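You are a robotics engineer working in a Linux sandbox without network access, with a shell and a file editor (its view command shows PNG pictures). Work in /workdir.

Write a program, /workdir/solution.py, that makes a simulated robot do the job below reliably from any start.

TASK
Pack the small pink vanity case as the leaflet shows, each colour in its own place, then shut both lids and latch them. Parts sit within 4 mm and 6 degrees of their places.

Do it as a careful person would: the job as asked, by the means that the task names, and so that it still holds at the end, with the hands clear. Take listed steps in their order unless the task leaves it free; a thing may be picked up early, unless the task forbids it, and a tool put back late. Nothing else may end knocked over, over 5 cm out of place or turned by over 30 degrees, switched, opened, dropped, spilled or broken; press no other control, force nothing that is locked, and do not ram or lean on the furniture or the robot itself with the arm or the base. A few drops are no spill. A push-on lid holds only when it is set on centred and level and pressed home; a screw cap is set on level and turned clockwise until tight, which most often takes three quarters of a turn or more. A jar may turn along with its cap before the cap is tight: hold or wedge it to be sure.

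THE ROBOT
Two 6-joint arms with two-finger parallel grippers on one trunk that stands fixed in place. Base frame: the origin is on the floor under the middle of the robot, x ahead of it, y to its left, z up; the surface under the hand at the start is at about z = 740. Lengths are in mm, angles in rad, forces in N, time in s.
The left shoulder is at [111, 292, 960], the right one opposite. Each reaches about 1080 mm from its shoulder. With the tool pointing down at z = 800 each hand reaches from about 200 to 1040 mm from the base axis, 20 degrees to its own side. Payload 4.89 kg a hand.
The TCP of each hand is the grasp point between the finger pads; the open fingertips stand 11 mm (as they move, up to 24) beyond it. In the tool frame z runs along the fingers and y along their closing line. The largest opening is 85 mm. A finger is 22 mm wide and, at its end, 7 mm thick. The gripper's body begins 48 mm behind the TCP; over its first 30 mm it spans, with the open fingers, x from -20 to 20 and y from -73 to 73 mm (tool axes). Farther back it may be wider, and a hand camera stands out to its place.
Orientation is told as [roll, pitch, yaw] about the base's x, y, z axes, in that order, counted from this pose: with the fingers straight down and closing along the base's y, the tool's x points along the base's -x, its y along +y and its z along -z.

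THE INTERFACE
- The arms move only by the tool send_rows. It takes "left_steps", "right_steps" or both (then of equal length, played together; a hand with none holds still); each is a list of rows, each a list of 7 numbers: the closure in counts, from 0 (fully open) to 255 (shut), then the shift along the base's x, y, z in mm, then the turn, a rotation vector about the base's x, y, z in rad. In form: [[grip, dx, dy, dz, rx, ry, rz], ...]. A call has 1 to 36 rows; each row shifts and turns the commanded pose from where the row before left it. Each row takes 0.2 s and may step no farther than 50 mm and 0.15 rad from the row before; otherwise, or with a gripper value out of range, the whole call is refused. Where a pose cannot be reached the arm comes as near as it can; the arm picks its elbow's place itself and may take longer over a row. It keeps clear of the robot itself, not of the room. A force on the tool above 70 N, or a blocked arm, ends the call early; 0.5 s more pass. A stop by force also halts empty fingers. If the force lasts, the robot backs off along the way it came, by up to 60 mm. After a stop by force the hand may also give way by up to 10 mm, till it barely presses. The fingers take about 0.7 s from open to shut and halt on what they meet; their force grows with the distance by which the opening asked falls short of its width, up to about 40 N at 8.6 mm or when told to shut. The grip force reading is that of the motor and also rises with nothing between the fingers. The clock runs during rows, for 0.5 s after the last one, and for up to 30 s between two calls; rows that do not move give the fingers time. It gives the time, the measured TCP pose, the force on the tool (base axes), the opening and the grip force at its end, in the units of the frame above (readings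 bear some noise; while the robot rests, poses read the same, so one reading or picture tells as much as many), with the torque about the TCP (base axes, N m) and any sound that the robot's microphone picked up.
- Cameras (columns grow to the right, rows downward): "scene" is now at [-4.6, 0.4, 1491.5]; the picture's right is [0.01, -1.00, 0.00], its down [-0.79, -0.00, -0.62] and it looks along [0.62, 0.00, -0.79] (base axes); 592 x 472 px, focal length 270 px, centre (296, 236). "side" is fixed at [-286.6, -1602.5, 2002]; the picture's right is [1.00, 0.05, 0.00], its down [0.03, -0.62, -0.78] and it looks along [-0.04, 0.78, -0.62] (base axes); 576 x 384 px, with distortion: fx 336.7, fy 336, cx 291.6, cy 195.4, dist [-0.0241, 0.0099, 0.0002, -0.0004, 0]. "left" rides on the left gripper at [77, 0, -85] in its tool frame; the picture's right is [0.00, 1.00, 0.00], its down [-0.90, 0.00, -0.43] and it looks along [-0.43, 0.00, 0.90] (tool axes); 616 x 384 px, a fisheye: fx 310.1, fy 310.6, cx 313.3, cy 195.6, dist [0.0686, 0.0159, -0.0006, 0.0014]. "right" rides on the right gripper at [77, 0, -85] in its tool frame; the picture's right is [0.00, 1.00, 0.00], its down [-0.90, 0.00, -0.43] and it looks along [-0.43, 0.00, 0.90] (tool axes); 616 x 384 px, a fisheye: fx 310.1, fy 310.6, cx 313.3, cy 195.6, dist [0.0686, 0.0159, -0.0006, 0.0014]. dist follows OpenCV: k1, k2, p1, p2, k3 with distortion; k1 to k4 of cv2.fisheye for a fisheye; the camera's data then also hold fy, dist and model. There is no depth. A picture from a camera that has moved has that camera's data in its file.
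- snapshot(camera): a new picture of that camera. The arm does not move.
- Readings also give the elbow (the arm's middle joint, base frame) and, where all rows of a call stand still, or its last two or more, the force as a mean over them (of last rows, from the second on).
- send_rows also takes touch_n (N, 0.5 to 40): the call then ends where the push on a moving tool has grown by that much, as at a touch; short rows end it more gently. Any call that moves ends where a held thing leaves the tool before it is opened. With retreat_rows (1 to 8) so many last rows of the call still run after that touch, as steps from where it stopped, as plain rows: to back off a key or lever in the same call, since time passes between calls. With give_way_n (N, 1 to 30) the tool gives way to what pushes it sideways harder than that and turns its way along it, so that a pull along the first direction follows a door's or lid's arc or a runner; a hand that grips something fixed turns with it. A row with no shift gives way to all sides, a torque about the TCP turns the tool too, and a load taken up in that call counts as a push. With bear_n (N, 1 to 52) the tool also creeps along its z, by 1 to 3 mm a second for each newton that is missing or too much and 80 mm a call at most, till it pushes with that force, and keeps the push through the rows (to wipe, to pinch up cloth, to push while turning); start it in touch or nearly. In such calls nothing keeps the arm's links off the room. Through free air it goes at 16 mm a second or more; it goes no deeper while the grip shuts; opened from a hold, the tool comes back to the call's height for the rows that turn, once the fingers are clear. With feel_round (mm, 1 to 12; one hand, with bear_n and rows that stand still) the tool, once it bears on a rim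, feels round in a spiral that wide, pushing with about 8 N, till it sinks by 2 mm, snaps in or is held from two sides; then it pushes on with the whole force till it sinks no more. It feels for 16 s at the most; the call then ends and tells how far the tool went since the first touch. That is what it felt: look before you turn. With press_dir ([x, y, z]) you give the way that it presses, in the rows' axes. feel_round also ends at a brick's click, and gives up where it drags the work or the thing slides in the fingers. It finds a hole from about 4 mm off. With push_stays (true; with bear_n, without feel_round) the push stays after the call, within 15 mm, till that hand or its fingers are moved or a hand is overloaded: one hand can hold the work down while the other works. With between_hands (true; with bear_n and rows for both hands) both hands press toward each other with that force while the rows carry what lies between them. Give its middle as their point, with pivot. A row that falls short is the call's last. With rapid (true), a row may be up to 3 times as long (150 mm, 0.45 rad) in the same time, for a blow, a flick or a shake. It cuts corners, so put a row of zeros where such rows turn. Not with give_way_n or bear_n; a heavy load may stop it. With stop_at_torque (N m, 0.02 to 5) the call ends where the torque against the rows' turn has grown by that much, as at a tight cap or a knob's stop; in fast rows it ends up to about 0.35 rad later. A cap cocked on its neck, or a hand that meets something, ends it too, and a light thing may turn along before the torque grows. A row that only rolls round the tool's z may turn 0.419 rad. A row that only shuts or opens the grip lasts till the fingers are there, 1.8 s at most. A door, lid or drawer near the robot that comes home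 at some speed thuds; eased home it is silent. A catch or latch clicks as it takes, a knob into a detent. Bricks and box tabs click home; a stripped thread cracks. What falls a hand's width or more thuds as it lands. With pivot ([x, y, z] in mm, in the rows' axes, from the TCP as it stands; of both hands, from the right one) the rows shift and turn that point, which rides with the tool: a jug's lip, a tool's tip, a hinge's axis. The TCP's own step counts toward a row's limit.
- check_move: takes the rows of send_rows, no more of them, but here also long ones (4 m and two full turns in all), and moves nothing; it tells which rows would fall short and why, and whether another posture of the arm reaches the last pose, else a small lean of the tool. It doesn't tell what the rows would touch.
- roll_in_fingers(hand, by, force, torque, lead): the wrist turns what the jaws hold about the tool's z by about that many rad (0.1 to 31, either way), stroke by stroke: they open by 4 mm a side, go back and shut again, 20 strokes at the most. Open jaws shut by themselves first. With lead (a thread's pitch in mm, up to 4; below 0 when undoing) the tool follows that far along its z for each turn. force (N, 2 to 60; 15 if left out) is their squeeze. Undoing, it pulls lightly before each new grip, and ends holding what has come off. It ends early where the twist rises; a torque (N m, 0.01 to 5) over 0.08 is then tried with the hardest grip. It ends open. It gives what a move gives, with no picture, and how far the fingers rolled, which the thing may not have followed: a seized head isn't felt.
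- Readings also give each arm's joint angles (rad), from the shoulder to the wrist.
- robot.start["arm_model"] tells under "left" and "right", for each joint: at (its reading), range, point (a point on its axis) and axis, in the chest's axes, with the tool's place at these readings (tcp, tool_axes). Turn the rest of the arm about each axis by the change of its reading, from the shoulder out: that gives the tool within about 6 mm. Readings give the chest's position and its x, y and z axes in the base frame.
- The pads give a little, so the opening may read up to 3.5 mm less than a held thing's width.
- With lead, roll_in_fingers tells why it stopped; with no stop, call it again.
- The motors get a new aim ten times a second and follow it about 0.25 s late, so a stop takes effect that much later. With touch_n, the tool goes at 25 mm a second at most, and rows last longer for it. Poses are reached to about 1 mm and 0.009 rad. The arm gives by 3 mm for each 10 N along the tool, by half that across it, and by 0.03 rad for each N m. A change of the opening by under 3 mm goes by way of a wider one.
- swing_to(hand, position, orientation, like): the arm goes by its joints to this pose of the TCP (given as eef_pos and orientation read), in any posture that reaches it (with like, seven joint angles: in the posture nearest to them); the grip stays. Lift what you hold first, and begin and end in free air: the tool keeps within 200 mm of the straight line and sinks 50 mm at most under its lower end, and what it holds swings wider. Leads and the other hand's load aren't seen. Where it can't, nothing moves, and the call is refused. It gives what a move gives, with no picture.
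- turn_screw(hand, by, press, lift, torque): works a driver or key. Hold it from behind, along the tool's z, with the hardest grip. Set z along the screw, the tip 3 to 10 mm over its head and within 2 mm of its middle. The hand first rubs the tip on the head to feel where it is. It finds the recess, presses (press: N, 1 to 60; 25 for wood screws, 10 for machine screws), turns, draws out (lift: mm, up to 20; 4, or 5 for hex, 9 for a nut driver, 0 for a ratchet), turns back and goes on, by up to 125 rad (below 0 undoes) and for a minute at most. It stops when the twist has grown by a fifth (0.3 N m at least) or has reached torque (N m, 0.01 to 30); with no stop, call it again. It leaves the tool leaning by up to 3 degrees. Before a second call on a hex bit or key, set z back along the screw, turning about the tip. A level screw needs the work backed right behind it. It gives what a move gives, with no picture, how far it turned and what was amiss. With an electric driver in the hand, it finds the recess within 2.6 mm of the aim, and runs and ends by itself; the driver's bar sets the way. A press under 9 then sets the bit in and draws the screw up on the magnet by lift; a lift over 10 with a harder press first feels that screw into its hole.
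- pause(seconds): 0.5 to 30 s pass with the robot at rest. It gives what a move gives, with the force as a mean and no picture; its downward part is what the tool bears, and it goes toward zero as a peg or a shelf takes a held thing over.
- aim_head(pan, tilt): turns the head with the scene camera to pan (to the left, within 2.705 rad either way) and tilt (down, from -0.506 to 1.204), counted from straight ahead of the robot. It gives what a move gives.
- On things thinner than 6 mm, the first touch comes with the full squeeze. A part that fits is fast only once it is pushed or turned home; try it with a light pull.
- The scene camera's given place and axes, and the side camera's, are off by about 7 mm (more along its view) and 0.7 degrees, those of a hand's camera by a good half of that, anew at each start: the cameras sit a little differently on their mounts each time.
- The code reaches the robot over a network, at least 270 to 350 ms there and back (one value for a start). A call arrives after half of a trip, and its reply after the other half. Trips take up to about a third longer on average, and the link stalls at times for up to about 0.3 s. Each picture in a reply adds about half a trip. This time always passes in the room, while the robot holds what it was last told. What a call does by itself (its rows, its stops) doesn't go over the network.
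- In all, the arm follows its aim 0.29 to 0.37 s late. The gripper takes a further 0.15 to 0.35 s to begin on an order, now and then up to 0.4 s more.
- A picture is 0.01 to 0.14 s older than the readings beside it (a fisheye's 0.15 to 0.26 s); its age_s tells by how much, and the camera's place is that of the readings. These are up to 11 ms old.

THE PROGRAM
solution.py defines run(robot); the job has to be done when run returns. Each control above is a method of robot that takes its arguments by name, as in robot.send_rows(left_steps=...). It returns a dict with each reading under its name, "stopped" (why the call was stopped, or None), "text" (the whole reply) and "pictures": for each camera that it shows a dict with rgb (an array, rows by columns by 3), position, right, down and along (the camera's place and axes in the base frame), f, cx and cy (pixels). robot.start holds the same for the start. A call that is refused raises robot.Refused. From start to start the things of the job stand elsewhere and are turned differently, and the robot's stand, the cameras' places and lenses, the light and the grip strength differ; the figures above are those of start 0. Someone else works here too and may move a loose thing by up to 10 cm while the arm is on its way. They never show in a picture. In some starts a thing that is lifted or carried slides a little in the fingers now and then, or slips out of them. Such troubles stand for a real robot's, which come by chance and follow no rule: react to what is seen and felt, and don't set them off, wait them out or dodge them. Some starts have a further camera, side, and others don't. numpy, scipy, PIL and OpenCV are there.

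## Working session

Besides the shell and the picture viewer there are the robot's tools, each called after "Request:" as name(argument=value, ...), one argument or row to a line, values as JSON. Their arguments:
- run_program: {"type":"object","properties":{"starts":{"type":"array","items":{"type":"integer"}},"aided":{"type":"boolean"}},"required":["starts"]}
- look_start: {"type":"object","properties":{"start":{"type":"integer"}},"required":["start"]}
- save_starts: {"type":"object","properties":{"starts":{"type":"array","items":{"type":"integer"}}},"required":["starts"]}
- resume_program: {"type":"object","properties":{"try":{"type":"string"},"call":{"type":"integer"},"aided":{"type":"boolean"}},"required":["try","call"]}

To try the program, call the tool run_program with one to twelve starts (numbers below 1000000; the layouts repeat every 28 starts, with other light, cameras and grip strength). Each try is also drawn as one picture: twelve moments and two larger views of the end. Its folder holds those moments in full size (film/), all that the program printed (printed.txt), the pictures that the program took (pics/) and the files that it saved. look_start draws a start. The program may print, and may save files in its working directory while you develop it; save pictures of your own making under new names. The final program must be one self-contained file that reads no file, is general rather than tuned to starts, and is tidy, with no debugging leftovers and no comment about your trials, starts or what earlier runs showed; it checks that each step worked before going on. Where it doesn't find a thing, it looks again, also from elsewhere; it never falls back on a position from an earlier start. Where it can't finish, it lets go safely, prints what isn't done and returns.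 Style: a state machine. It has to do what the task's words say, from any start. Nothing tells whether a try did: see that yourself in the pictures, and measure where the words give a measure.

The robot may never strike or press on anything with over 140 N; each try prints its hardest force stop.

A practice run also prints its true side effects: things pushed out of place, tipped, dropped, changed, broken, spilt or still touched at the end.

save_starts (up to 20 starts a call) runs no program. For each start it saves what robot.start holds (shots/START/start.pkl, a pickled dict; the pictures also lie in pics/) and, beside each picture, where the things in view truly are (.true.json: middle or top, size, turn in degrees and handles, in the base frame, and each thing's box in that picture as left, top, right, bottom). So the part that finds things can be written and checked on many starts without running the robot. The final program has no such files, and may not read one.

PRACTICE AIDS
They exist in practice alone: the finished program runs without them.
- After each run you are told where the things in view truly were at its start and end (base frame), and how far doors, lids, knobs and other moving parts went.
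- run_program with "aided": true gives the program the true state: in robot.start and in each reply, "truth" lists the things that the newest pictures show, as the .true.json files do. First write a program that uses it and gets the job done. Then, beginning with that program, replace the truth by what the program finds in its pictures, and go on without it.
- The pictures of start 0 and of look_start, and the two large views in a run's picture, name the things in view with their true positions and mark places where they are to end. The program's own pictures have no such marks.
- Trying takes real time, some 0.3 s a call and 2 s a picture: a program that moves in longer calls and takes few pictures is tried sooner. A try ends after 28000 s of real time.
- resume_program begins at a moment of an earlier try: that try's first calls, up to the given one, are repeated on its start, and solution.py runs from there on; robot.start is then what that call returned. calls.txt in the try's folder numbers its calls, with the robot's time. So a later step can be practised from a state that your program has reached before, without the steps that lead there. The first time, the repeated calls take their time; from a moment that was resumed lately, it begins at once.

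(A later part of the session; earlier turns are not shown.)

```bash
cd /workdir && cat src/f_job.py | head -300
```

```text
# Camera poses (x, y, z, slant, yaw) for the left hand. The right hand takes their mirror images.
CASE_VIEWS = [(70, 100, 1050, 0.44, -1.9), (-70, 100, 1050, 0.44, -1.2), (-50, 0, 1080, 0.25, 0)]
FOAM_VIEWS = CASE_VIEWS[:2] + [(-15, 0, 975, 0.15, 0), (-45, -80, 1070, 0.05, 0), (-45, 190, 1070, 0.05, 0),
                               (0, -30, 1080, 0.2, QUARTER)]
TABLE_VIEWS = {
    "left": [(150, 150, 1100, 0.35, 1.2), (-20, 200, 1110, 0.35, QUARTER), (-220, 60, 1090, 0.3, 0.6),
             (-220, 340, 1090, 0.4, 0), (50, 330, 1110, 0.35, 0), (130, 480, 1100, 0.3, -0.7),
             (-60, 500, 1090, 0.4, -QUARTER)],
    "right": [(50, 420, 1090, 0.3, -QUARTER), (30, 460, 1080, 0.4, -0.9), (-170, 350, 1100, 0.4, 0)]}
OTHER_VIEWS = [(40, 230, 1060, 0.4, 2.2), (-150, 200, 1050, 0.45, 0.3), (-40, 420, 1040, 0.5, 0.8),
               (150, 400, 1040, 0.4, -0.2), (100, 520, 1040, 0.5, -2.0)]
WATCH_VIEW = (-150, 400, 1090, 1.05, -1.2)
AREAS = {"left": ((-290, 420), (-130, 680)), "right": ((-290, 300), (-600, -110))}
INSIDE = ((-116, 120), (-88, 92))
TRAVEL_FLOOR = 830.0
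ENTRY = {"divider": 70.0, "tube": 20.0, "tray": 20.0, "box": 26.0}
TOUCH = {"divider": 7.0, "tube": 6.0, "tray": 4.0, "box": 5.0}
OFFSETS = {"divider": np.outer((0, 0, 0, 0.8, -0.8, 0, 0, 1.5, -1.5, 0), X),
           "tube": np.r_[np.zeros((2, 3)), 1.3 * circle(6), 2.8 * circle(8)],
           "tray": np.r_[np.zeros((2, 3)), 1.5 * circle(6)], "box": np.zeros((4, 3))}
ASKEW = -0.3
HAND_OVER = (10, 0, 1030)
LAYER = {"divider": 0, "tube": 0, "tray": 1, "box": 2}
LIDS = {"left lid": 1, "right lid": -1}
LATCHED = 915.0


def lid_pusher(side, angle, height=34.0):
    """The tool's frame with its shut fingertips on the lid's outer face, near the free edge."""
    lid = lid_frame(side, angle)
    tool = tool_at((0, 0, 0), -np.clip(angle - 1.3, 0, 1), -side * QUARTER)
    height += 11 * abs(lid.axes[:, 2] @ tool.axes[:, 0])
    return tool.shifted(lid.out((0, -84 * side, height)) - fingertip(0) * tool.axes[:, 2])


def lid_opener(side, angle):
    """The tool's frame with the side of its shut fingers on the rim of the lid's free edge."""
    edge = lid_frame(side, angle).out((0, -92 * side, 0))
    return tool_at(edge + (0, -11 * side, fingertip(0) - 12), 0, -side * QUARTER)


class Packer:
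    """The state machine. Each state is a method that returns the next state, or None at the end."""

    def __init__(self, robot):
        self.robot = robot
        self.left, self.right = Hand(robot, "left"), Hand(robot, "right")
        self.hand = self.left
        self.things = packing_list()
        self.leaflet, self.lid_angles = None, {1: OPEN, -1: OPEN}
        self.to_close = [*LIDS, *LATCHES]
        self.thing = self.grasp = self.held = self.goal = self.target = self.doubted = None
        self.inspected = False
        self.tries = collections.Counter()

    def run(self):
        state = self.find_case
        while state:
            dev("==", state.__name__, self.thing.name if self.thing else "")
            try:
                state = state()
            except self.robot.Refused as refusal:
                print("The robot refused a move:", refusal)
                state = self.give_up if self.may_try("give up", 1) else None
        undone = [thing.name for thing in self.things if not thing.packed] + self.to_close
        print("Not done: " + ", ".join(undone) if undone else "The case is packed, shut and latched.")

    # ---- what the states share

    def may_try(self, what, most):
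        self.tries[what] += 1
        return self.tries[what] <= most

    def due(self):
        """What is left to pack in the leaflet's present step."""
        waiting = [thing for thing in self.things if not thing.packed]
        return [thing for thing in waiting if thing.step == waiting[0].step]

    def loose(self):
        """What the working hand has still to pack."""
        return [thing for thing in self.things if not thing.packed and self.hand_for(thing) is self.hand]

    def hand_for(self, thing):
        return self.right if thing.kind in ("divider", "tray") else self.left

    def screens(self):
        """The leaflet and the lids."""
        lids = [solid for side, angle in self.lid_angles.items() for solid in lid_solids(side, angle)]
        return lids + (leaflet_solids(self.leaflet) if self.leaflet else [])

    def lid_raised(self):
        return self.lid_angles[self.hand.outward] == RAISED

    def under_lid(self, thing):
        return thing.frame and abs(thing.frame.origin[0]) < 150 and 95 < thing.frame.origin[1] * self.hand.outward < 225

    def solids(self, *without):
        things = [thing for thing in self.things if thing.frame and thing not in without]
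        return [*SHELL, PADDING] + self.screens() + [solid for thing in things for solid in thing.solids()]

    def blockers(self, *without):
        return [solid for solid in self.solids(*without) if isinstance(solid, Block)]

    def travel(self, goal):
        carried = [self.thing] if self.held else []
        return self.hand.travel(goal, Room(self.solids(*carried), TRAVEL_FLOOR))

    def aim_camera(self, view):
        x, y, z, slant, yaw = view
        self.hand.grip(85, wait=False)
        self.travel(camera_at(x, y * self.hand.outward, z, slant, yaw * self.hand.outward))

    def look_from(self, poses, lenient):
        views = []
        for pose in poses:
            self.aim_camera(pose)
            views.append(self.hand.look(lenient))
        return views

    def watcher(self):
        return self.left if self.hand is self.right else self.right

    def work_with(self, hand):
        """Sends the other hand aside, to where its camera watches the case."""
        if hand is not self.hand:
            self.aim_camera(WATCH_VIEW)
            self.hand = hand

    def survey(self, poses):
        """Looks over the working hand's side of the table, and finds again what is not where it was."""
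        views, blockers = self.look_from(poses, lenient=False), [BODY] + self.screens()
        loose = [thing for thing in self.loose() if not (thing.frame and BODY.distance(thing.frame.origin) < 5)]
        for thing in loose:
            if thing.frame and thing.match(views, thing.frame, blockers)[0][0] < 0.7 * thing.score:
                thing.frame = None
        for thing in sorted(loose, key=lambda thing: (thing.telling[1] in ("gold", "white"), thing.kind == "tube")):
            if not thing.frame:
                thing.score, frame = locate(thing, views, AREAS[self.hand.side], blockers, [BODY] + self.solids())
                thing.frame = frame if thing.score > 0.24 else None
                dev("found", thing, self.hand, frame, thing.score)

    def plan_pick(self, thing, *without):
        return plan_pick(self.hand, thing, self.solids(thing, *without), UPRIGHT if self.lid_raised() else IN_CASE)

    def holding(self):
        return self.hand.holds(self.grasp.width)

    def hold(self, held):
        """Notes the thing's frame in the tool's, or with None that the fingers are empty."""
        self.held = held
        self.hand.load = held.out(self.thing.surface) if held else np.zeros((0, 3))

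    # ---- getting to know the scene

    def find_case(self):
        for hand in (self.left, self.right):
            hand.move(hand.aim.shifted(40 * Z), tool_at((520, 560 * hand.outward, 1100)))
        for head in (None, (0.0, 0.9), (0.25, 0.8), (-0.3, 0.8), (0.0, 1.1)):
            if head:
                self.robot.aim_head(pan=head[0], tilt=head[1])
            case = find_case(View(self.robot.snapshot(camera="scene")["pictures"]["scene"]))
            if case:
                for hand in (self.left, self.right):
                    hand.set_case(case)
                return self.calibrate
        print("The case was not found.")
        return None

    def calibrate(self):
        hand, views = self.hand, []
        for x, y, z, slant, yaw in FOAM_VIEWS:
            self.aim_camera((x, y, z, slant, yaw + 0.15 * self.tries[hand]))
            views.append(View(hand.picture()))
        fit = calibrate(views, hand.case)
        self.leaflet = self.leaflet or fit and find_leaflet(views, fit[0])
        if not (fit and self.leaflet):
            return self.calibrate if self.may_try(hand, 2) else self.give_up
        hand.set_case(fit[0])
        hand.mount, hand.gain = fit[1], foam_gain(views, fit[0])
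        self.survey(TABLE_VIEWS[hand.side])
        if not all(thing.frame for thing in self.loose()):
            self.survey(OTHER_VIEWS)
        if hand is self.right:
            return self.choose
        self.work_with(self.right)
        return self.calibrate

    # ---- packing

    def choose(self):
        """Picks the easiest thing of the present step."""
        due = self.due()
        if self.lid_raised() and not self.under_lid(self.thing):
            return self.swing_lid
        if not self.inspected and (not due or due[0].kind == "tray"):
            return self.inspect
        if not due:
            return self.shut_lid
        self.work_with(self.hand_for(due[0]))
        found = [thing for thing in due if thing.frame]
        self.thing = next((thing for thing in due if not (thing.frame or self.tries[thing, "missing"])), (found or due)[0])
        if not self.thing.frame:
            return self.search
        plans = [(self.plan_pick(thing), thing) for thing in found]
        if not any(grasp for grasp, _ in plans):
            return self.make_room
        self.grasp, self.thing = min((plan for plan in plans if plan[0]), key=lambda plan: plan[0].cost)
        return self.approach

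    def search(self):
        """Looks for a missing thing on the table, in the case, on the table from elsewhere, and under the lid."""
        thing = self.thing
        if not self.may_try((thing, "search"), 12):
            return self.give_up
        thing.frame = None
        self.work_with(self.hand_for(thing))
        self.survey(TABLE_VIEWS[self.hand.side])
        if thing.score < 0.4 and not self.lid_raised():
            floor = LEDGE + 2 if thing.kind == "box" else FOAM
            taken = [solid for other in self.things if other.packed and other.kind != "tray" for solid in other.solids()]
            views = self.look_from(CASE_VIEWS, lenient=True)
            score, frame = locate(thing, views, INSIDE, self.blockers(thing), taken, floor)
            dev("found inside", thing, self.hand, frame, score)
            if score > 0.45:
                thing.packed = self.sits(thing, views)[0]
                thing.score, thing.frame = score, thing.place if thing.packed else frame
        if not thing.frame:
            self.survey(OTHER_VIEWS)
        if thing.frame or self.lid_raised():
            return self.choose
        if not self.may_try((thing, "missing"), 3):
            return self.give_up
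        return self.swing_lid if self.tries[thing, "missing"] == 2 else self.choose

    def make_room(self):
        """Where the fingers can't get at a thing: sets a neighbour aside, shoves the thing, or raises the lid."""
        hand, thing = self.hand, self.thing
        if not self.may_try((thing.step, "room"), 12):
            return self.give_up
        gaps = {other: Room(other.solids(), 0).clearance(thing.frame.out(thing.surface), 90)
                for other in self.loose() if other.frame and other is not thing}
        near = sorted((other for other in gaps if gaps[other] < 90), key=gaps.get)
        hemmed_in = near and self.plan_pick(thing, *near)
        if not hemmed_in and self.shove():
            return self.search
        if not hemmed_in and self.under_lid(thing) and not self.lid_raised():
            return self.swing_lid
        for other in sorted(near, key=lambda other: not self.plan_pick(thing, other)):
            self.grasp = plan_pick(hand, other, self.solids(other), UPRIGHT)
            if self.grasp:
                self.thing = other
                return self.approach
        if hemmed_in:
            self.shove()
        return self.search

    def swing_lid(self):
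        """Stands the working hand's lid up, to get at what is under it, or lays it wide open again."""
        hand, side, opening = self.hand, self.hand.outward, self.lid_raised()
        if opening:
            path = [lid_opener(side, angle) for angle in span(RAISED - 0.25, OPEN - 0.02, 0.1)]
        else:
            path = [lid_pusher(side, OPEN, 46)] + [lid_pusher(side, angle) for angle in span(OPEN - 0.15, RAISED, 0.1)]
        clear = np.array([0, 0, 55] if opening else [0, 45 * side, 10])
        hand.grip(wait=False)
        if not self.travel(path[0].shifted(clear)):
            hand.move(*path, step=5, touch=10)
        dev("swung", hand.tool.origin - path[-1].origin, hand.reply[hand.side + "_ft_force"])
        swung = hand.tool.is_near(path[-1], 10, 0.2)
        hand.move(hand.aim.shifted(clear), step=15)
        if not swung:
            return self.swing_lid if self.may_try("swing", 2) else self.give_up
        self.lid_angles[side] = OPEN if opening else RAISED
        return self.choose if opening else self.search

    def shove(self):
        """Pushes the thing along the table with shut fingers. Tells whether there was a way to."""
        hand, thing = self.hand, self.thing
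        plan = BODY.distance(thing.frame.origin) > 0 and plan_shove(hand, thing, self.solids(thing))
        if plan:
            first, last = plan
            above, back = hover(first)
            hand.grip(wait=False)
            if not self.travel(above) and hand.can_go(back, first, last):
                if not hand.move(back, first, step=5, touch=5):
                    hand.move(last, step=5, touch=15)
                hand.move(*hover(hand.aim.shifted(-5 * unit(last.origin - first.origin)))[::-1], step=15)
        return bool(plan)

    def approach(self):
        """Goes over the thing, makes sure that it is still there, and brings the fingers down round it."""
        hand, thing, tool = self.hand, self.thing, self.grasp.tool
        if not self.may_try(thing, 10):
            return self.give_up
        above, back = hover(tool)
        hand.grip(self.grasp.opening, wait=False)
        if self.travel(above) or not hand.can_go(back, tool, tool.shifted(self.grasp.away), tool):
            return self.choose
        view = hand.look()
        score, frame = settle(thing, [view], [thing.frame], self.blockers(thing), 0)
```

```bash
cd /workdir && cat src/f_job.py | tail -n +301
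```

```text
        dev("hover", thing, hand, frame, score, frame.origin - thing.frame.origin)
        dev("others", [(o.name[:6], *np.round(np.r_[o.match([view], o.frame, self.blockers(o))] / [o.score, 1], 2).tolist()) for o in self.loose() if o.frame and o is not thing])
        found_there_again = self.doubted and self.doubted.is_near(thing.frame, 3, math.pi)
        if not (found_there_again or score > 0.24 and thing.same_place(thing.frame, frame)):
            self.doubted = thing.frame
            return self.search
        self.doubted = None
        if hand.move(back, tool, step=5, touch=5):
            if not hand.tool.is_near(tool, 5, 0.05):
                hand.move(back, above, step=15)
                return self.search
            hand.move(hand.aim.shifted(1.5 * Z), step=3)
        return self.lift

    def lift(self):
        hand, thing, tool = self.hand, self.thing, self.grasp.tool
        flat = thing.kind == "divider" and self.grasp.width > thing.width
        if flat:
            # It is so thin that the fingertips have to close right on the table, which they feel for.
            hand.grip(self.grasp.width + 6)
            hand.move(tool.shifted(9 * tool.axes[:, 2]), step=0.8, touch=4)
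            hand.move(hand.aim.shifted(-1.0 * tool.axes[:, 2]), step=1)
        hand.grip()
        dev("grip", hand.opening, hand.tool.origin - tool.origin)
        if not self.holding():
            hand.grip(self.grasp.opening)
            hand.move(*hover(tool)[::-1], step=15)
            return self.search
        self.hold(between_pads(tool.inverse() @ thing.frame, hand.tool.inverse() @ thing.frame))
        self.tries["seat"] = self.tries["offset"] = self.tries["measure"] = 0
        away = tool.shifted(3 * Z + self.grasp.away)
        up = hand.lifted(away, TRAVEL_FLOOR + 12)
        if hand.move(tool.shifted(3 * Z), away, up, step=20):
            hand.move(away.shifted(Z * max(0, hand.aim.origin[2] - away.origin[2])), up, step=20)
        if not self.holding():
            return self.recover
        return self.hand_over if flat else self.carry

    def hand_over(self):
        """Passes a divider that is held by its edges to the other hand, which takes it by its faces."""
        giver, taker, thing = self.hand, self.watcher(), self.thing
        stopped = self.travel(Frame(HAND_OVER, turn(-giver.outward * math.pi / 4 * X) @ DOWN))
        if not self.holding():
            return self.recover
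        if stopped or not self.may_try("hand over", 4):
            return self.give_up
        held = holds(thing)[0][1]
        pinch = min(tool_frames(thing, giver.tool @ self.held, held), key=lambda tool: tool.axes[0, 0])
        back = pinch.shifted(-70 * pinch.axes[:, 2])
        taker.grip(30, wait=False)
        if not (taker.move(back.shifted(-40 * pinch.axes[:, 2]), back) or taker.move(pinch, step=5, touch=5)):
            taker.grip()
            taker.ease_off()
        dev("taken", taker.opening, taker.force, taker.tool.origin - pinch.origin)
        if not taker.holds(thing.width):
            taker.grip(30)
            taker.move(back, step=15)
            return self.hand_over
        giver.grip(75)
        giver.move(giver.aim.shifted(-80 * giver.aim.axes[:, 2]), step=15)
        self.hold(None)
        self.work_with(taker)
        self.hold(held)
        self.grasp, thing.frame = self.grasp._replace(width=thing.width), thing.place
        return self.carry

    def carry(self):
        """Brings the thing over its place, or a spare place, or if neither can be reached over where it was."""
        hand, thing = self.hand, self.thing
        room = Room(self.solids(thing), TABLE)
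        self.target, self.goal = thing.frame, thing.frame @ self.held.inverse()
        straight_in = thing in self.due() and not self.lid_raised() and self.tries["seat"] < len(OFFSETS[thing.kind])
        for stage in (IN_CASE, UPRIGHT, ON_ITS_SIDE)[not straight_in:]:
            plan = plan_set_down(hand, thing, self.held, room, stage, goals_for(hand, thing, room, stage))
            if plan:
                self.goal = plan[1]
                self.target = thing.place if stage == IN_CASE else self.goal @ self.held
                break
        stopped = self.travel(self.on_show(hand.lifted(self.goal, RIM + 22)))
        if not self.holding():
            return self.recover
        if stopped or not hand.can_go(self.goal):
            return self.carry if self.may_try((thing, "carry"), 6) else self.give_up
        return self.measure

    def on_show(self, tool):
        """That frame, turned so that the watching camera doesn't see the pads edge-on."""
        middle = (tool @ self.held).origin
        x, y, _ = self.watcher().tool.out(CAMERA.origin) - middle
        off = wrap(math.atan2(y, x) - math.atan2(tool.axes[1, 1], tool.axes[0, 1]), math.pi)
        turned = tool.spun(middle, off - np.clip(off, -0.7, 0.7))
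        below_tray = self.target is self.thing.place and not LAYER[self.thing.kind]
        return turned if below_tray and self.hand.reaches(turned) else tool

    def measure(self):
        """Sees with both hands' cameras how the thing sits in the fingers."""
        hand, thing, tool = self.hand, self.thing, self.hand.tool
        views = [hand.look(), self.watcher().look()]
        held = fit_hold(thing, views, tool, self.held, self.blockers(thing) + hand.fingers(),
                        0.015 if self.tries["seat"] and thing.kind == "tube" else 0.05)
        dev("nominal", thing, hand, tool @ self.held)
        dev("held", thing, hand, tool @ held, held.origin - self.held.origin, rotation_between(self.held, held)[1] * 1000, hand.opening)
        slid = not held.is_near(self.held, 6, 0.03)
        self.hold(held)
        if slid and self.may_try("measure", 5):
            self.tries["offset"] = 0
            return self.carry
        self.goal = min(tool_frames(thing, self.target, held) or [self.goal],
                        key=lambda goal: np.linalg.norm(goal.axes - self.goal.axes))
        if thing.kind == "box":
            # Held off its middle, a box tips as it is let go, and ends a little nearer to the fingers.
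            self.goal = self.goal.shifted((self.target.origin - self.goal.out(13 * Z)) * (0.075, 0.075, 0))
        return self.enter

    def entry(self):
        """The tool's frame from which the thing is lowered by touch."""
        return self.goal.shifted(Z * (ENTRY[self.thing.kind] if self.target is self.thing.place else 24))

    def enter(self):
        """Goes down to just above the place. A divider goes askew through the rim, which is hardly wider."""
        hand, entry = self.hand, self.entry()
        path = [entry.shifted(Z * (hand.aim.origin - entry.origin)[2]), entry]
        askew = self.thing.kind == "divider" and self.target is self.thing.place
        stopped = hand.move(*(tool.spun(self.target.origin, ASKEW * askew) for tool in path), step=15)
        if not self.holding():
            return self.recover
        if stopped:
            return self.carry if self.may_try((self.thing, "carry"), 6) else self.give_up
        return self.seat

    def seat(self):
        """Lowers the thing till it touches. Where that is too high up, the next try is a little to one side."""
        hand, thing, in_case = self.hand, self.thing, self.target is self.thing.place
        offsets, foot = OFFSETS[thing.kind], self.held.out(-thing.half[2] * Z)
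        offset = offsets[self.tries["offset"] % len(offsets)]
        entry, goal = self.entry().shifted(offset), self.goal.shifted(offset)
        if not hand.aim.is_near(entry, 0.1, 1e-3):
            hand.move(entry, step=4)
        hand.trim(entry, foot)
        hand.ease_off()
        hand.move(hand.aim.shifted(goal.origin - entry.origin - 6 * Z), step=2.5, touch=TOUCH[thing.kind])
        dev("seat", offset, hand.tool.out(foot) - goal.out(foot))
        if not self.holding():
            return self.recover
        if (hand.tool.out(foot) - goal.out(foot))[2] < (7 if in_case else 14):
            return self.release
        hand.move(hand.aim.shifted(Z * max(5, (entry.origin - hand.aim.origin)[2])), step=10)
        self.tries["offset"] += 1
        if not self.may_try("seat", len(offsets) + 6):
            return self.give_up
        return self.seat if in_case and not LAYER[thing.kind] and self.tries["seat"] % 4 != 2 else self.carry

    def release(self):
        hand, thing = self.hand, self.thing
        thing.frame, thing.packed, self.inspected = self.target, self.target is thing.place, False
        self.hold(None)
        if thing.packed and thing.kind == "box":
            # Only the fingers' thin ends fit between the box and the tray's wall.
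            thick = min(solid.corners()[:, 2].min() for solid in hand.fingers()[2:])
            hand.move(hand.aim.shifted(Z * max(0.5, TRAY_RIM + 2.5 - thick)), step=2.5)
        hand.grip(self.grasp.width + thing.slack)
        hand.move(hand.aim.shifted(30 * Z), step=8)
        hand.move(hand.lifted(hand.aim.shifted(30 * Z), RIM + 50))
        return self.check if thing.packed else self.choose

    def check(self):
        """One look at the thing just packed. In doubt, and to see that the tray lies level, a closer inspection."""
        thing = self.thing
        self.hand.grip(70)
        return self.choose if thing.kind != "tray" and self.sits(thing, [self.hand.look()])[0] else self.inspect

    def sits(self, thing, views):
        """Whether the pictures show the thing in its place, and its frame in them."""
        blockers = self.blockers(thing)
        perched = (6, 0.1, 0.1) if thing.kind == "tray" else (0.02, 1e-3, 1e-3)
        frame = thing.refine(views, thing.place, blockers, (10, 10, *perched, 0.2), reaches=(6, 6, 4, 3, 2))
        dev("sits", thing, self.hand, frame, thing.match(views, frame, blockers)[0][0], thing.place.into(frame.origin), len(views))
        if thing.kind == "box":
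            in_place = frame.is_near(thing.place, min(2.3 + 0.4 * self.tries[thing], 3.9), 0.08)
        elif thing.kind == "tray":
            in_place = frame.is_near(thing.place, 4.5, 0.035)
        else:
            in_place = thing.same_place(thing.place, frame)
        return in_place and thing.match(views, frame, blockers)[0][0] > 0.3, frame

    def inspect(self):
        """Looks from several sides at all that is packed and not covered. What is amiss is packed anew."""
        self.work_with(self.left)
        views = self.look_from(CASE_VIEWS, lenient=True)
        packed = [thing for thing in self.things if thing.packed]
        for thing in (thing for thing in packed if LAYER[thing.kind] == LAYER[packed[-1].kind]):
            thing.packed, frame = self.sits(thing, views)
            if not thing.packed:
                thing.score, frame = settle(thing, views, [thing.place, frame], self.blockers(thing), 14)
                dev("AMISS", thing, self.hand, frame, thing.score)
                thing.frame = frame if thing.score > 0.4 else None
            elif thing.kind == "tray":
                # The tray has some play in the case, and the boxes' places have to suit both.
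                halfway = Frame.level(*frame.origin[:2] / 2, 0, (frame.yaw - thing.place.yaw) / 2)
                for other in self.due():
                    other.place = halfway @ other.place
        self.inspected = True
        return self.choose

    def recover(self):
        """After the thing has left the fingers."""
        dev("DROPPED", self.thing.name, self.hand.tool.origin)
        self.hold(None)
        self.hand.move(self.hand.lifted(self.hand.aim, TRAVEL_FLOOR + 12), step=15)
        self.inspected = False
        return self.search

    # ---- closing the case

    def shut_lid(self):
        """Pushes the lid over along its arc, eases it home, and feels that it lies level."""
        name = self.to_close[0]
        side = LIDS[name]
        self.work_with(self.left if side > 0 else self.right)
        hand, start = self.hand, lid_pusher(side, OPEN, 46)
        hand.grip(wait=False)
        if self.travel(start.shifted((0, 45 * side, 10))):
            return self.shut_lid if self.may_try(name, 2) else self.give_up
        if not hand.move(start, *(lid_pusher(side, angle) for angle in span(OPEN - 0.15, 0.3, 0.1)), step=8):
            if not hand.move(*(lid_pusher(side, angle) for angle in (0.2, 0.1, 0.05)), step=1.5, touch=8):
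                hand.move(lid_pusher(side, 0, 30), step=0.4, touch=5)
        dev("lid", hand.tool.origin)
        shut = abs(hand.tool.origin[2] - lid_pusher(side, 0).origin[2]) < 2.5
        hand.move(hand.aim.shifted(Z * max(20, 1000 - hand.aim.origin[2])))
        if not shut:
            return self.shut_lid if self.may_try(name, 2) else self.give_up
        self.to_close.remove(name)
        self.lid_angles[side] = 0
        return self.shut_lid if self.to_close[0] in LIDS else self.latch

    def latch(self):
        """Tips the latch over onto the other lid and presses it till it clicks and lies flat."""
        hand, name = self.hand, self.to_close[0]
        start, over, down, home = (tool_at((LATCHES[name], y, LATCHED + rise), 0, QUARTER)
                                   for y, rise in ((-80, 24), (-10, 24), (14, 7), (14, -7)))
        hand.move(start.shifted(60 * Z), start.shifted(15 * Z))
        hand.move(start, over, down, step=5)
        heard = hand.reply["text"]
        pressed = hand.move(home, step=1, touch=10 + 6 * self.tries[name]) or hand.force[2] > 6
        clicked = "heard: click" in heard + hand.reply["text"]
        flat = abs(hand.tool.origin[2] - LATCHED) < 3.5
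        dev("latch", hand.tool.origin, clicked)
        hand.move(hand.aim.shifted(85 * Z))
        if not (flat and (clicked or pressed and self.tries[name])):
            return self.latch if self.may_try(name, 3) else self.give_up
        self.to_close.remove(name)
        return self.latch if self.to_close else self.clear_away

    # ---- ending

    def give_up(self):
        """Sets down what the hand holds, gently, where it was taken from."""
        hand = self.hand
        if self.held and self.holding():
            goal = self.thing.frame @ self.held.inverse()
            self.travel(hand.lifted(goal, TRAVEL_FLOOR + 12))
            hand.move(goal.shifted(-6 * Z), step=4, touch=6)
            hand.grip(self.grasp.width + self.thing.slack)
        self.hold(None)
        hand.move(hand.lifted(hand.aim, TRAVEL_FLOOR + 12), step=15)
        return self.clear_away

    def clear_away(self):
        self.aim_camera(WATCH_VIEW)


def run(robot):
    Packer(robot).run()
```

```bash
cd /workdir && cat src/d_plan.py
```

```text
DOWN = np.diag([-1.0, 1.0, -1.0])
ROOMY, TIGHT = 12.0, 1.5
SPARE_SPOTS = np.r_[grid(span(-130, 150, 35), span(270, 410, 35), [MAT]),
                    grid(span(-100, 250, 35), span(490, 560, 35), [TABLE]), grid([250], span(350, 455, 35), [TABLE])]
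ON_TABLE = Block((-150, 380), (-560, 560), (TABLE, RIM))
IN_CASE, UPRIGHT, ON_ITS_SIDE = range(3)
Grasp = collections.namedtuple("Grasp", "cost tool width opening away")


def tool_at(position, pitch=0.0, yaw=0.0):
    return Frame(position, turn(yaw * Z) @ turn(pitch * Y) @ DOWN)


def fingertip(opening):
    """How far the fingertips stand beyond the TCP."""
    return np.interp(opening, (18, 32, 45, 58.5, 72.6, 85), (24.1, 23.5, 21.8, 19.3, 15.5, 10.9))


def finger_solids(opening):
    """The two fingers from their tips to their links, in the tool's frame."""
    tip, w = fingertip(opening), opening / 2
    parts = [(11, w, w + 7, tip - 7, tip), (11, w, w + 13, tip - 43, tip - 8), (17, w, w + 30, tip - 58, tip - 43),
             (17, 30, 63 + 0.28 * w, -90, 0.24 * w - 45)]
    return [Block((-x, x), (s * y0, s * y1), (z0, z1)) for x, y0, y1, z0, z1 in parts for s in (1, -1)]


@functools.cache
def gripper(opening):
    """Points on the gripper's surface in the tool's frame."""
    solids = finger_solids(opening) + [Block((-20, 20), (-40, 40), (-80, -48)), Rod((-200, -75), (38, 38)),
                                       Block((-55, -30), (-17, 17), (-120, -83)),
                                       Block((58, 104), (-24, 24), (-120, -78))]
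    return np.concatenate([solid.surface(6 if i < 4 else 12) for i, solid in enumerate(solids)])


class Room:
    """The solids that a hand has to keep clear of, above a level floor."""

    def __init__(self, solids, floor):
        self.solids, self.floor = solids, floor
        corners = [solid.corners() for solid in solids]
        self.low, self.high = (np.array([end(c, 0) for c in corners]) for end in (np.min, np.max))

    def clearance(self, points, enough=ROOMY):
        least = enough
        near = ((points.max(0) > self.low - enough) & (points.min(0) < self.high + enough)).all(1)
        for i in np.flatnonzero(near):
            close = points[largest(np.maximum(self.low[i] - points, points - self.high[i])) < least]
            if len(close):
                least = min(least, self.solids[i].distance(close).min())
        return least if points[:, 2].min() > self.floor + TIGHT else -1.0

    def untouched_by(self, points):
        return Room([solid for solid in self.solids if solid.distance(points).min() > TIGHT], self.floor)


def room_round(thing, solids):
    return Room(solids, thing.frame.out(thing.surface)[:, 2].min() - 0.5)


def swept(points, shifts):
    return (points + np.array(shifts)[:, None]).reshape(-1, 3)


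def holds(thing):
    """The ways to hold the thing, the best first, each as its cost and the thing's frame in the tool's."""
    def hold(cost, tilt, point, beyond=0.0, width=thing.width):
        axes = turn(tilt * Y) @ DOWN
        return cost, Frame(np.array(point) + axes[:, 2] * (beyond - fingertip(width)), axes).inverse()

    tilts = np.radians([0, 12, -12, 24, -24, 36, -36])
    if thing.kind == "divider":
        by_edges = [(40 - x / 10, Frame((x, 0, fingertip(60) - 1), turn(QUARTER * X))) for x in (70, 55, 40)]
        return [hold(0, 0, (-14, 0, 8))] + by_edges
    if thing.kind == "tray":
        return [hold(12 * abs(tilt), tilt, (0, 0, -3 + 11 * abs(math.sin(tilt)))) for tilt in tilts]
    if thing.kind == "box":
        found = [hold(14 * abs(tilt) + abs(x) / 6, tilt, (x, 0, 0.5 + 6 * abs(math.sin(tilt))))
                 for tilt in tilts[:5] for x in (0, 20, -20)]
        return sorted(found, key=lambda hold: hold[0]) + [hold(25, 0, (0, 0, 3.5))]
    found, cap = [], np.ptp(thing.body[-1].zs)
    for tilt in np.r_[tilts, np.radians([-45, -58, 58, 75, -75, 90, -90, 108, -108, 125, -125])]:
        sin, cos = abs(math.sin(tilt)), math.cos(tilt)
        beyond = np.clip((thing.half[0] - 2.5 - 11 * abs(cos)) / (sin + 1e-6), 0, 10)
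        depth = min(20 + 11 * sin, cap - 1.5) - (beyond * cos + 11 * sin if cos > 0 else (11 - 13 * cos) / sin)
        found.append(hold(10 * abs(tilt), tilt, (0, 0, thing.half[2] - depth), beyond))
        if sin > 0.8:
            found.append(hold(35 - 10 * sin, tilt, (0, 0, -20), beyond, 2 * thing.half[1]))
    return sorted(found, key=lambda hold: hold[0])


def between_pads(held, seen):
    """The hold as seen, but for what the pads don't allow: it only slides along them and turns about their normal."""
    return Frame(seen.origin * (1, 0, 1), turn(rotation_between(held, seen)[1] * Y) @ held.axes)


def fit_hold(thing, views, tool, held, blockers, trust):
    """How the thing sits in the fingers, in which it may have slid or turned. trust: the head start of held."""
    def agreement(frame, shifts, gap):
        return np.mean([np.sqrt(thing.match([view], frame, blockers, shifts, gap)[0]) for view in views], 0) ** 2

    def fit(angle, shifts, play):
        pad = (fingertip(thing.width) - 8) * Z
        frame = tool @ Frame(pad, turn(angle * Y)) @ held.shifted(-pad)
        scores = agreement(frame, shifts, 2.0)
        frame = frame.shifted(shifts[scores.argmax()])
        if play is None:
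            return scores.max()
        frame = thing.refine(views, frame, blockers, (4, 1, 4, 1e-3, play, 1e-3), tool.axes, (4, 3, 2))
        return agreement(frame, np.zeros((1, 3)), 1.5)[0], between_pads(held, tool.inverse() @ frame)

    views = [view for view in views if thing.match([view], tool @ held, blockers)[1]]
    if not views:
        return held
    slides = grid(span(-9, 9, 3), [0], span(-9, 21, 3)) @ tool.axes.T
    angles = sorted(span(-0.7, 0.7, 0.07), key=lambda angle: -fit(angle, slides, None))
    score, kept = fit(0, np.zeros((1, 3)), 1e-3)
    if kept.is_near(held, 4, 1):
        kept = kept.shifted((held.origin - kept.origin) / 2)
    slid = fit(0, slides if thing.kind == "tube" else swept(slides, np.outer((-21, 0, 21), tool.axes[:, 0])), 1e-3)
    turned = max((fit(angle, slides, 0.03) for angle in angles[:2]), key=lambda option: option[0])
    dev("fits", np.array([score, slid[0], turned[0]]), rotation_between(held, turned[1])[1] * 1000)
    return max((score + trust, kept), (slid[0] + 0.7 * trust, slid[1]), turned, key=lambda option: option[0])[1]


def tool_frames(thing, frame, held):
    """The tool's frames that hold the thing at frame, or at a frame where it looks the same."""
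    if thing.kind == "divider":
        tools = (frame @ Frame(axes=turn(math.pi * axis)) @ held.inverse() for axis in (0 * X, X, Y, Z))
        return [tool for tool in tools if tool.axes[2, 2] < -0.48]
    count = 24 if thing.kind == "tube" else 2
    if thing.kind == "tube" and frame.axes[2, 2] < 0.7:
        rolled = (frame @ held.inverse()).axes[:, 1]
        across = np.cross(Z, frame.axes[:, 2])
        frame, count = frame @ Frame.level(0, 0, 0, math.atan2(np.cross(rolled, across) @ frame.axes[:, 2],
                                                               rolled @ across)), 2
    tools = (frame @ Frame.level(0, 0, 0, 2 * math.pi * i / count) @ held.inverse() for i in range(count))
    return [tool for tool in tools if tool.axes[2, 2] < -0.48 and abs(tool.axes[2, 1]) < 0.3]


def hover(tool):
    """The two frames from which the tool goes down to a grasp: above the things, then back along the fingers."""
    back = tool.shifted(-55 * tool.axes[:, 2])
    return back.shifted(Z * max(0, 850 - back.out(gripper(40))[:, 2].min())), back


def way_in(hand, tool, opening, room):
    """The clearance with which the hand comes down to this frame; below 0 where it can't."""
    above, back = hover(tool)
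    if not (hand.reaches(tool) and hand.reaches(above)):
        return -1.0
    way = [part * (back.origin - tool.origin) for part in (0, 0.3, 0.6, 1)]
    way += [above.origin - tool.origin + height * Z for height in (0, 30, 70)]
    return min(room.clearance(swept(tool.out(gripper(opening)), way)), hand.elbow_room(tool, room))


def plan_grasp(hand, thing, frame, held, room):
    """The best way to take the thing so from that frame, with the first shift away after it."""
    options, width = [], thing.width_in(held)
    for tool in tool_frames(thing, frame, held):
        for extra, cost in ((20, 0), (10, 3), (6, 12)):
            clear = way_in(hand, tool, width + extra, room)
            if clear > TIGHT:
                options.append((cost + 2 * (ROOMY - clear) + hand.awkwardness(tool), tool, width + extra))
            if clear > ROOMY - 1.5 or clear < -7:
                break
    load = frame.out(thing.surface)
    for cost, tool, opening in sorted(options, key=lambda option: option[0])[:6]:
        parts = (tool.out(gripper(width)), room), (load, room.untouched_by(load))
        shifts = [-55 * tool.axes[:, 2]] + [14 * Z + far * way for far in (35, 80) for way in circle(8)]
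        shifts = [15 * Z] + [shift for shift in shifts if hand.reaches(tool.shifted(shift))]
        clears = []
        for shift in shifts[:1 if len(parts[1][1].solids) < len(room.solids) else None]:
            way = [3 * Z + part * shift for part in (0.3, 0.6, 1)] + [shift + rise * Z for rise in span(15, 150, 15)]
            clears.append(min(among.clearance(swept(points, way), 7) for points, among in parts))
            if clears[-1] == 7:
                break
        if max(clears) > TIGHT:
            return Grasp(cost + 7 - max(clears), tool, width, opening, shifts[np.argmax(clears)])
    return None


def plan_release(hand, thing, held, goals, room):
    """The best way to set the thing down at one of these frames: its cost and the tool's frame."""
    options, points = [], gripper(thing.width_in(held) + thing.slack)
    for tool in (tool for goal in goals for tool in tool_frames(thing, goal, held)):
        if hand.reaches(tool) and hand.reaches(tool.shifted(100 * Z)):
            way = swept(tool.out(points), [height * Z for height in (0, 20, 45, 80)])
            clear = min(room.clearance(way), hand.elbow_room(tool, room))
            if clear > 0.3:
                options.append((12 / (1 + clear / 2) + abs(tool.axes[0, 1]) + hand.awkwardness(tool), tool))
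    return min(options, key=lambda option: option[0], default=None)


def spare_places(hand, thing, room, upright):
    """Frames on free parts of the table at which the thing may be set down, and from which it is taken easily."""
    free = np.array([room.clearance(spot[None] + 12 * Z, 110) for spot in SPARE_SPOTS])
    order = np.argsort(-free + 0.05 * np.linalg.norm(SPARE_SPOTS[:, :2] - (0, 340), axis=1))
    usual = [held for _, held in (holds(thing)[:1] if upright else holds(thing)[5:9])]
    frames = []
    for x, y, z in SPARE_SPOTS[order[free[order] > max(thing.half[:2]) + 20]][:40]:
        if upright:
            yaws = [0] if thing.kind == "tube" else np.arange(4) * math.pi / 4
            spots = [Frame.level(x, y, z + thing.half[2], yaw) for yaw in yaws]
        else:
            spots = [lying(x, y, z + thing.half[0], yaw) for yaw in np.arange(8) * math.pi / 4]
        frames += [spot for spot in spots if room.clearance(spot.out(thing.surface) + 3 * Z) == ROOMY and any(
            way_in(hand, tool, thing.width + 20, room) > 8 for held in usual for tool in tool_frames(thing, spot, held))]
        if len(frames) > (3 if upright and thing.kind == "tube" else 16):
            break
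    return frames


def goals_for(hand, thing, room, stage):
    if stage == IN_CASE:
        return [thing.place]
    if thing.kind == "tube" or (thing.kind == "box" and stage == UPRIGHT):
        return spare_places(hand, thing, room, stage == UPRIGHT)
    return []


def plan_set_down(hand, thing, held, room, stage, goals):
    if stage == IN_CASE and held.axes[2, 2] > -0.75:
        return None
    return plan_release(hand, thing, held, goals, room)


def plan_pick(hand, thing, solids, first_stage=IN_CASE):
    """The grasp that best brings the thing nearer to its place: into the case, or first to a spare place."""
    here, there = room_round(thing, solids), Room(solids, TABLE)
    ways, best = holds(thing), None
    grasp_for = functools.cache(lambda i: plan_grasp(hand, thing, thing.frame, ways[i][1], here))
    goals = functools.cache(lambda stage: goals_for(hand, thing, there, stage))
    for stage, detour in list(enumerate((0, 14, 50)))[first_stage:]:
        for i, (cost, held) in enumerate(ways):
            if best and detour + cost + 2 >= best.cost:
                break
            grasp = grasp_for(i)
            held = ways[0][1] if thing.kind == "divider" else held
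            release = grasp and plan_set_down(hand, thing, held, there, stage, goals(stage))
            if release and not (best and detour + cost + grasp.cost + release[0] >= best.cost):
                best = grasp._replace(cost=detour + cost + grasp.cost + release[0])
                dev_plan = (stage, cost, grasp.cost, release[0], grasp.opening, grasp.away)
    dev("plan", thing.name, *(dev_plan if best else ["NONE"]))
    return best


def pushers(hand, thing, way, solids):
    """The tool's frames that have its shut fingertips just behind the thing, ready to push it that way."""
    origin, room = thing.frame.origin, room_round(thing, solids + thing.solids())
    load = thing.frame.out(thing.surface) - origin
    rear = (load[abs(load @ np.cross(Z, way)) < 14] @ way).min()
    found = []
    for pitch, yaw in grid((0, 0.35, -0.35, 0.7, -0.7), np.arange(8) * math.pi / 4):
        tool = tool_at(origin, pitch, yaw + math.atan2(way[1], way[0]))
        tool = tool.shifted(-fingertip(0) * tool.axes[:, 2])
        tool = tool.shifted(Z * (max(room.floor, MAT) + 5 - tool.out(gripper(0))[:, 2].min()))
        points = tool.out(gripper(0)) - origin
        tool = tool.shifted((rear - 8 - (points[points[:, 2] < load[:, 2].max() + 5] @ way).max()) * way)
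        if way_in(hand, tool, 0, room) > 4:
            found.append(tool)
    return found


def plan_shove(hand, thing, solids):
    """A push that brings a low thing to where it can be taken: the tool's first and last frame."""
    room, load = room_round(thing, solids), thing.frame.out(thing.surface)
    ways = circle(16) @ turn(math.atan2(thing.frame.axes[1, 1], thing.frame.axes[0, 1]) * Z).T
    ways = np.r_[ways[::4], ways[2::4], ways[1::2]]
    pushers_for = functools.cache(lambda i: pushers(hand, thing, ways[i], solids))
    for far in (50, 85, 130, 180):
        for i, way in enumerate(ways):
            there, slide = thing.frame.shifted(far * way), np.outer(span(10, far + 8, 15), way)
            if ON_TABLE.distance(there.origin) > 0 or room.clearance(swept(load + 3 * Z, slide[:-1])) < 4:
                continue
            pushes = ((first, first.shifted(slide[-1])) for first in pushers_for(i))
            push = next(((first, last) for first, last in pushes if way_in(hand, last, 0, room) > 4
                         and room.clearance(swept(first.out(gripper(0)), slide)) > 4), None)
            if push and any(plan_grasp(hand, thing, there, held, room) for _, held in holds(thing)[:14:2]):
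                dev("shove", thing.name, far, way, push[0].axes[:, 2])
                return push
    return None
```

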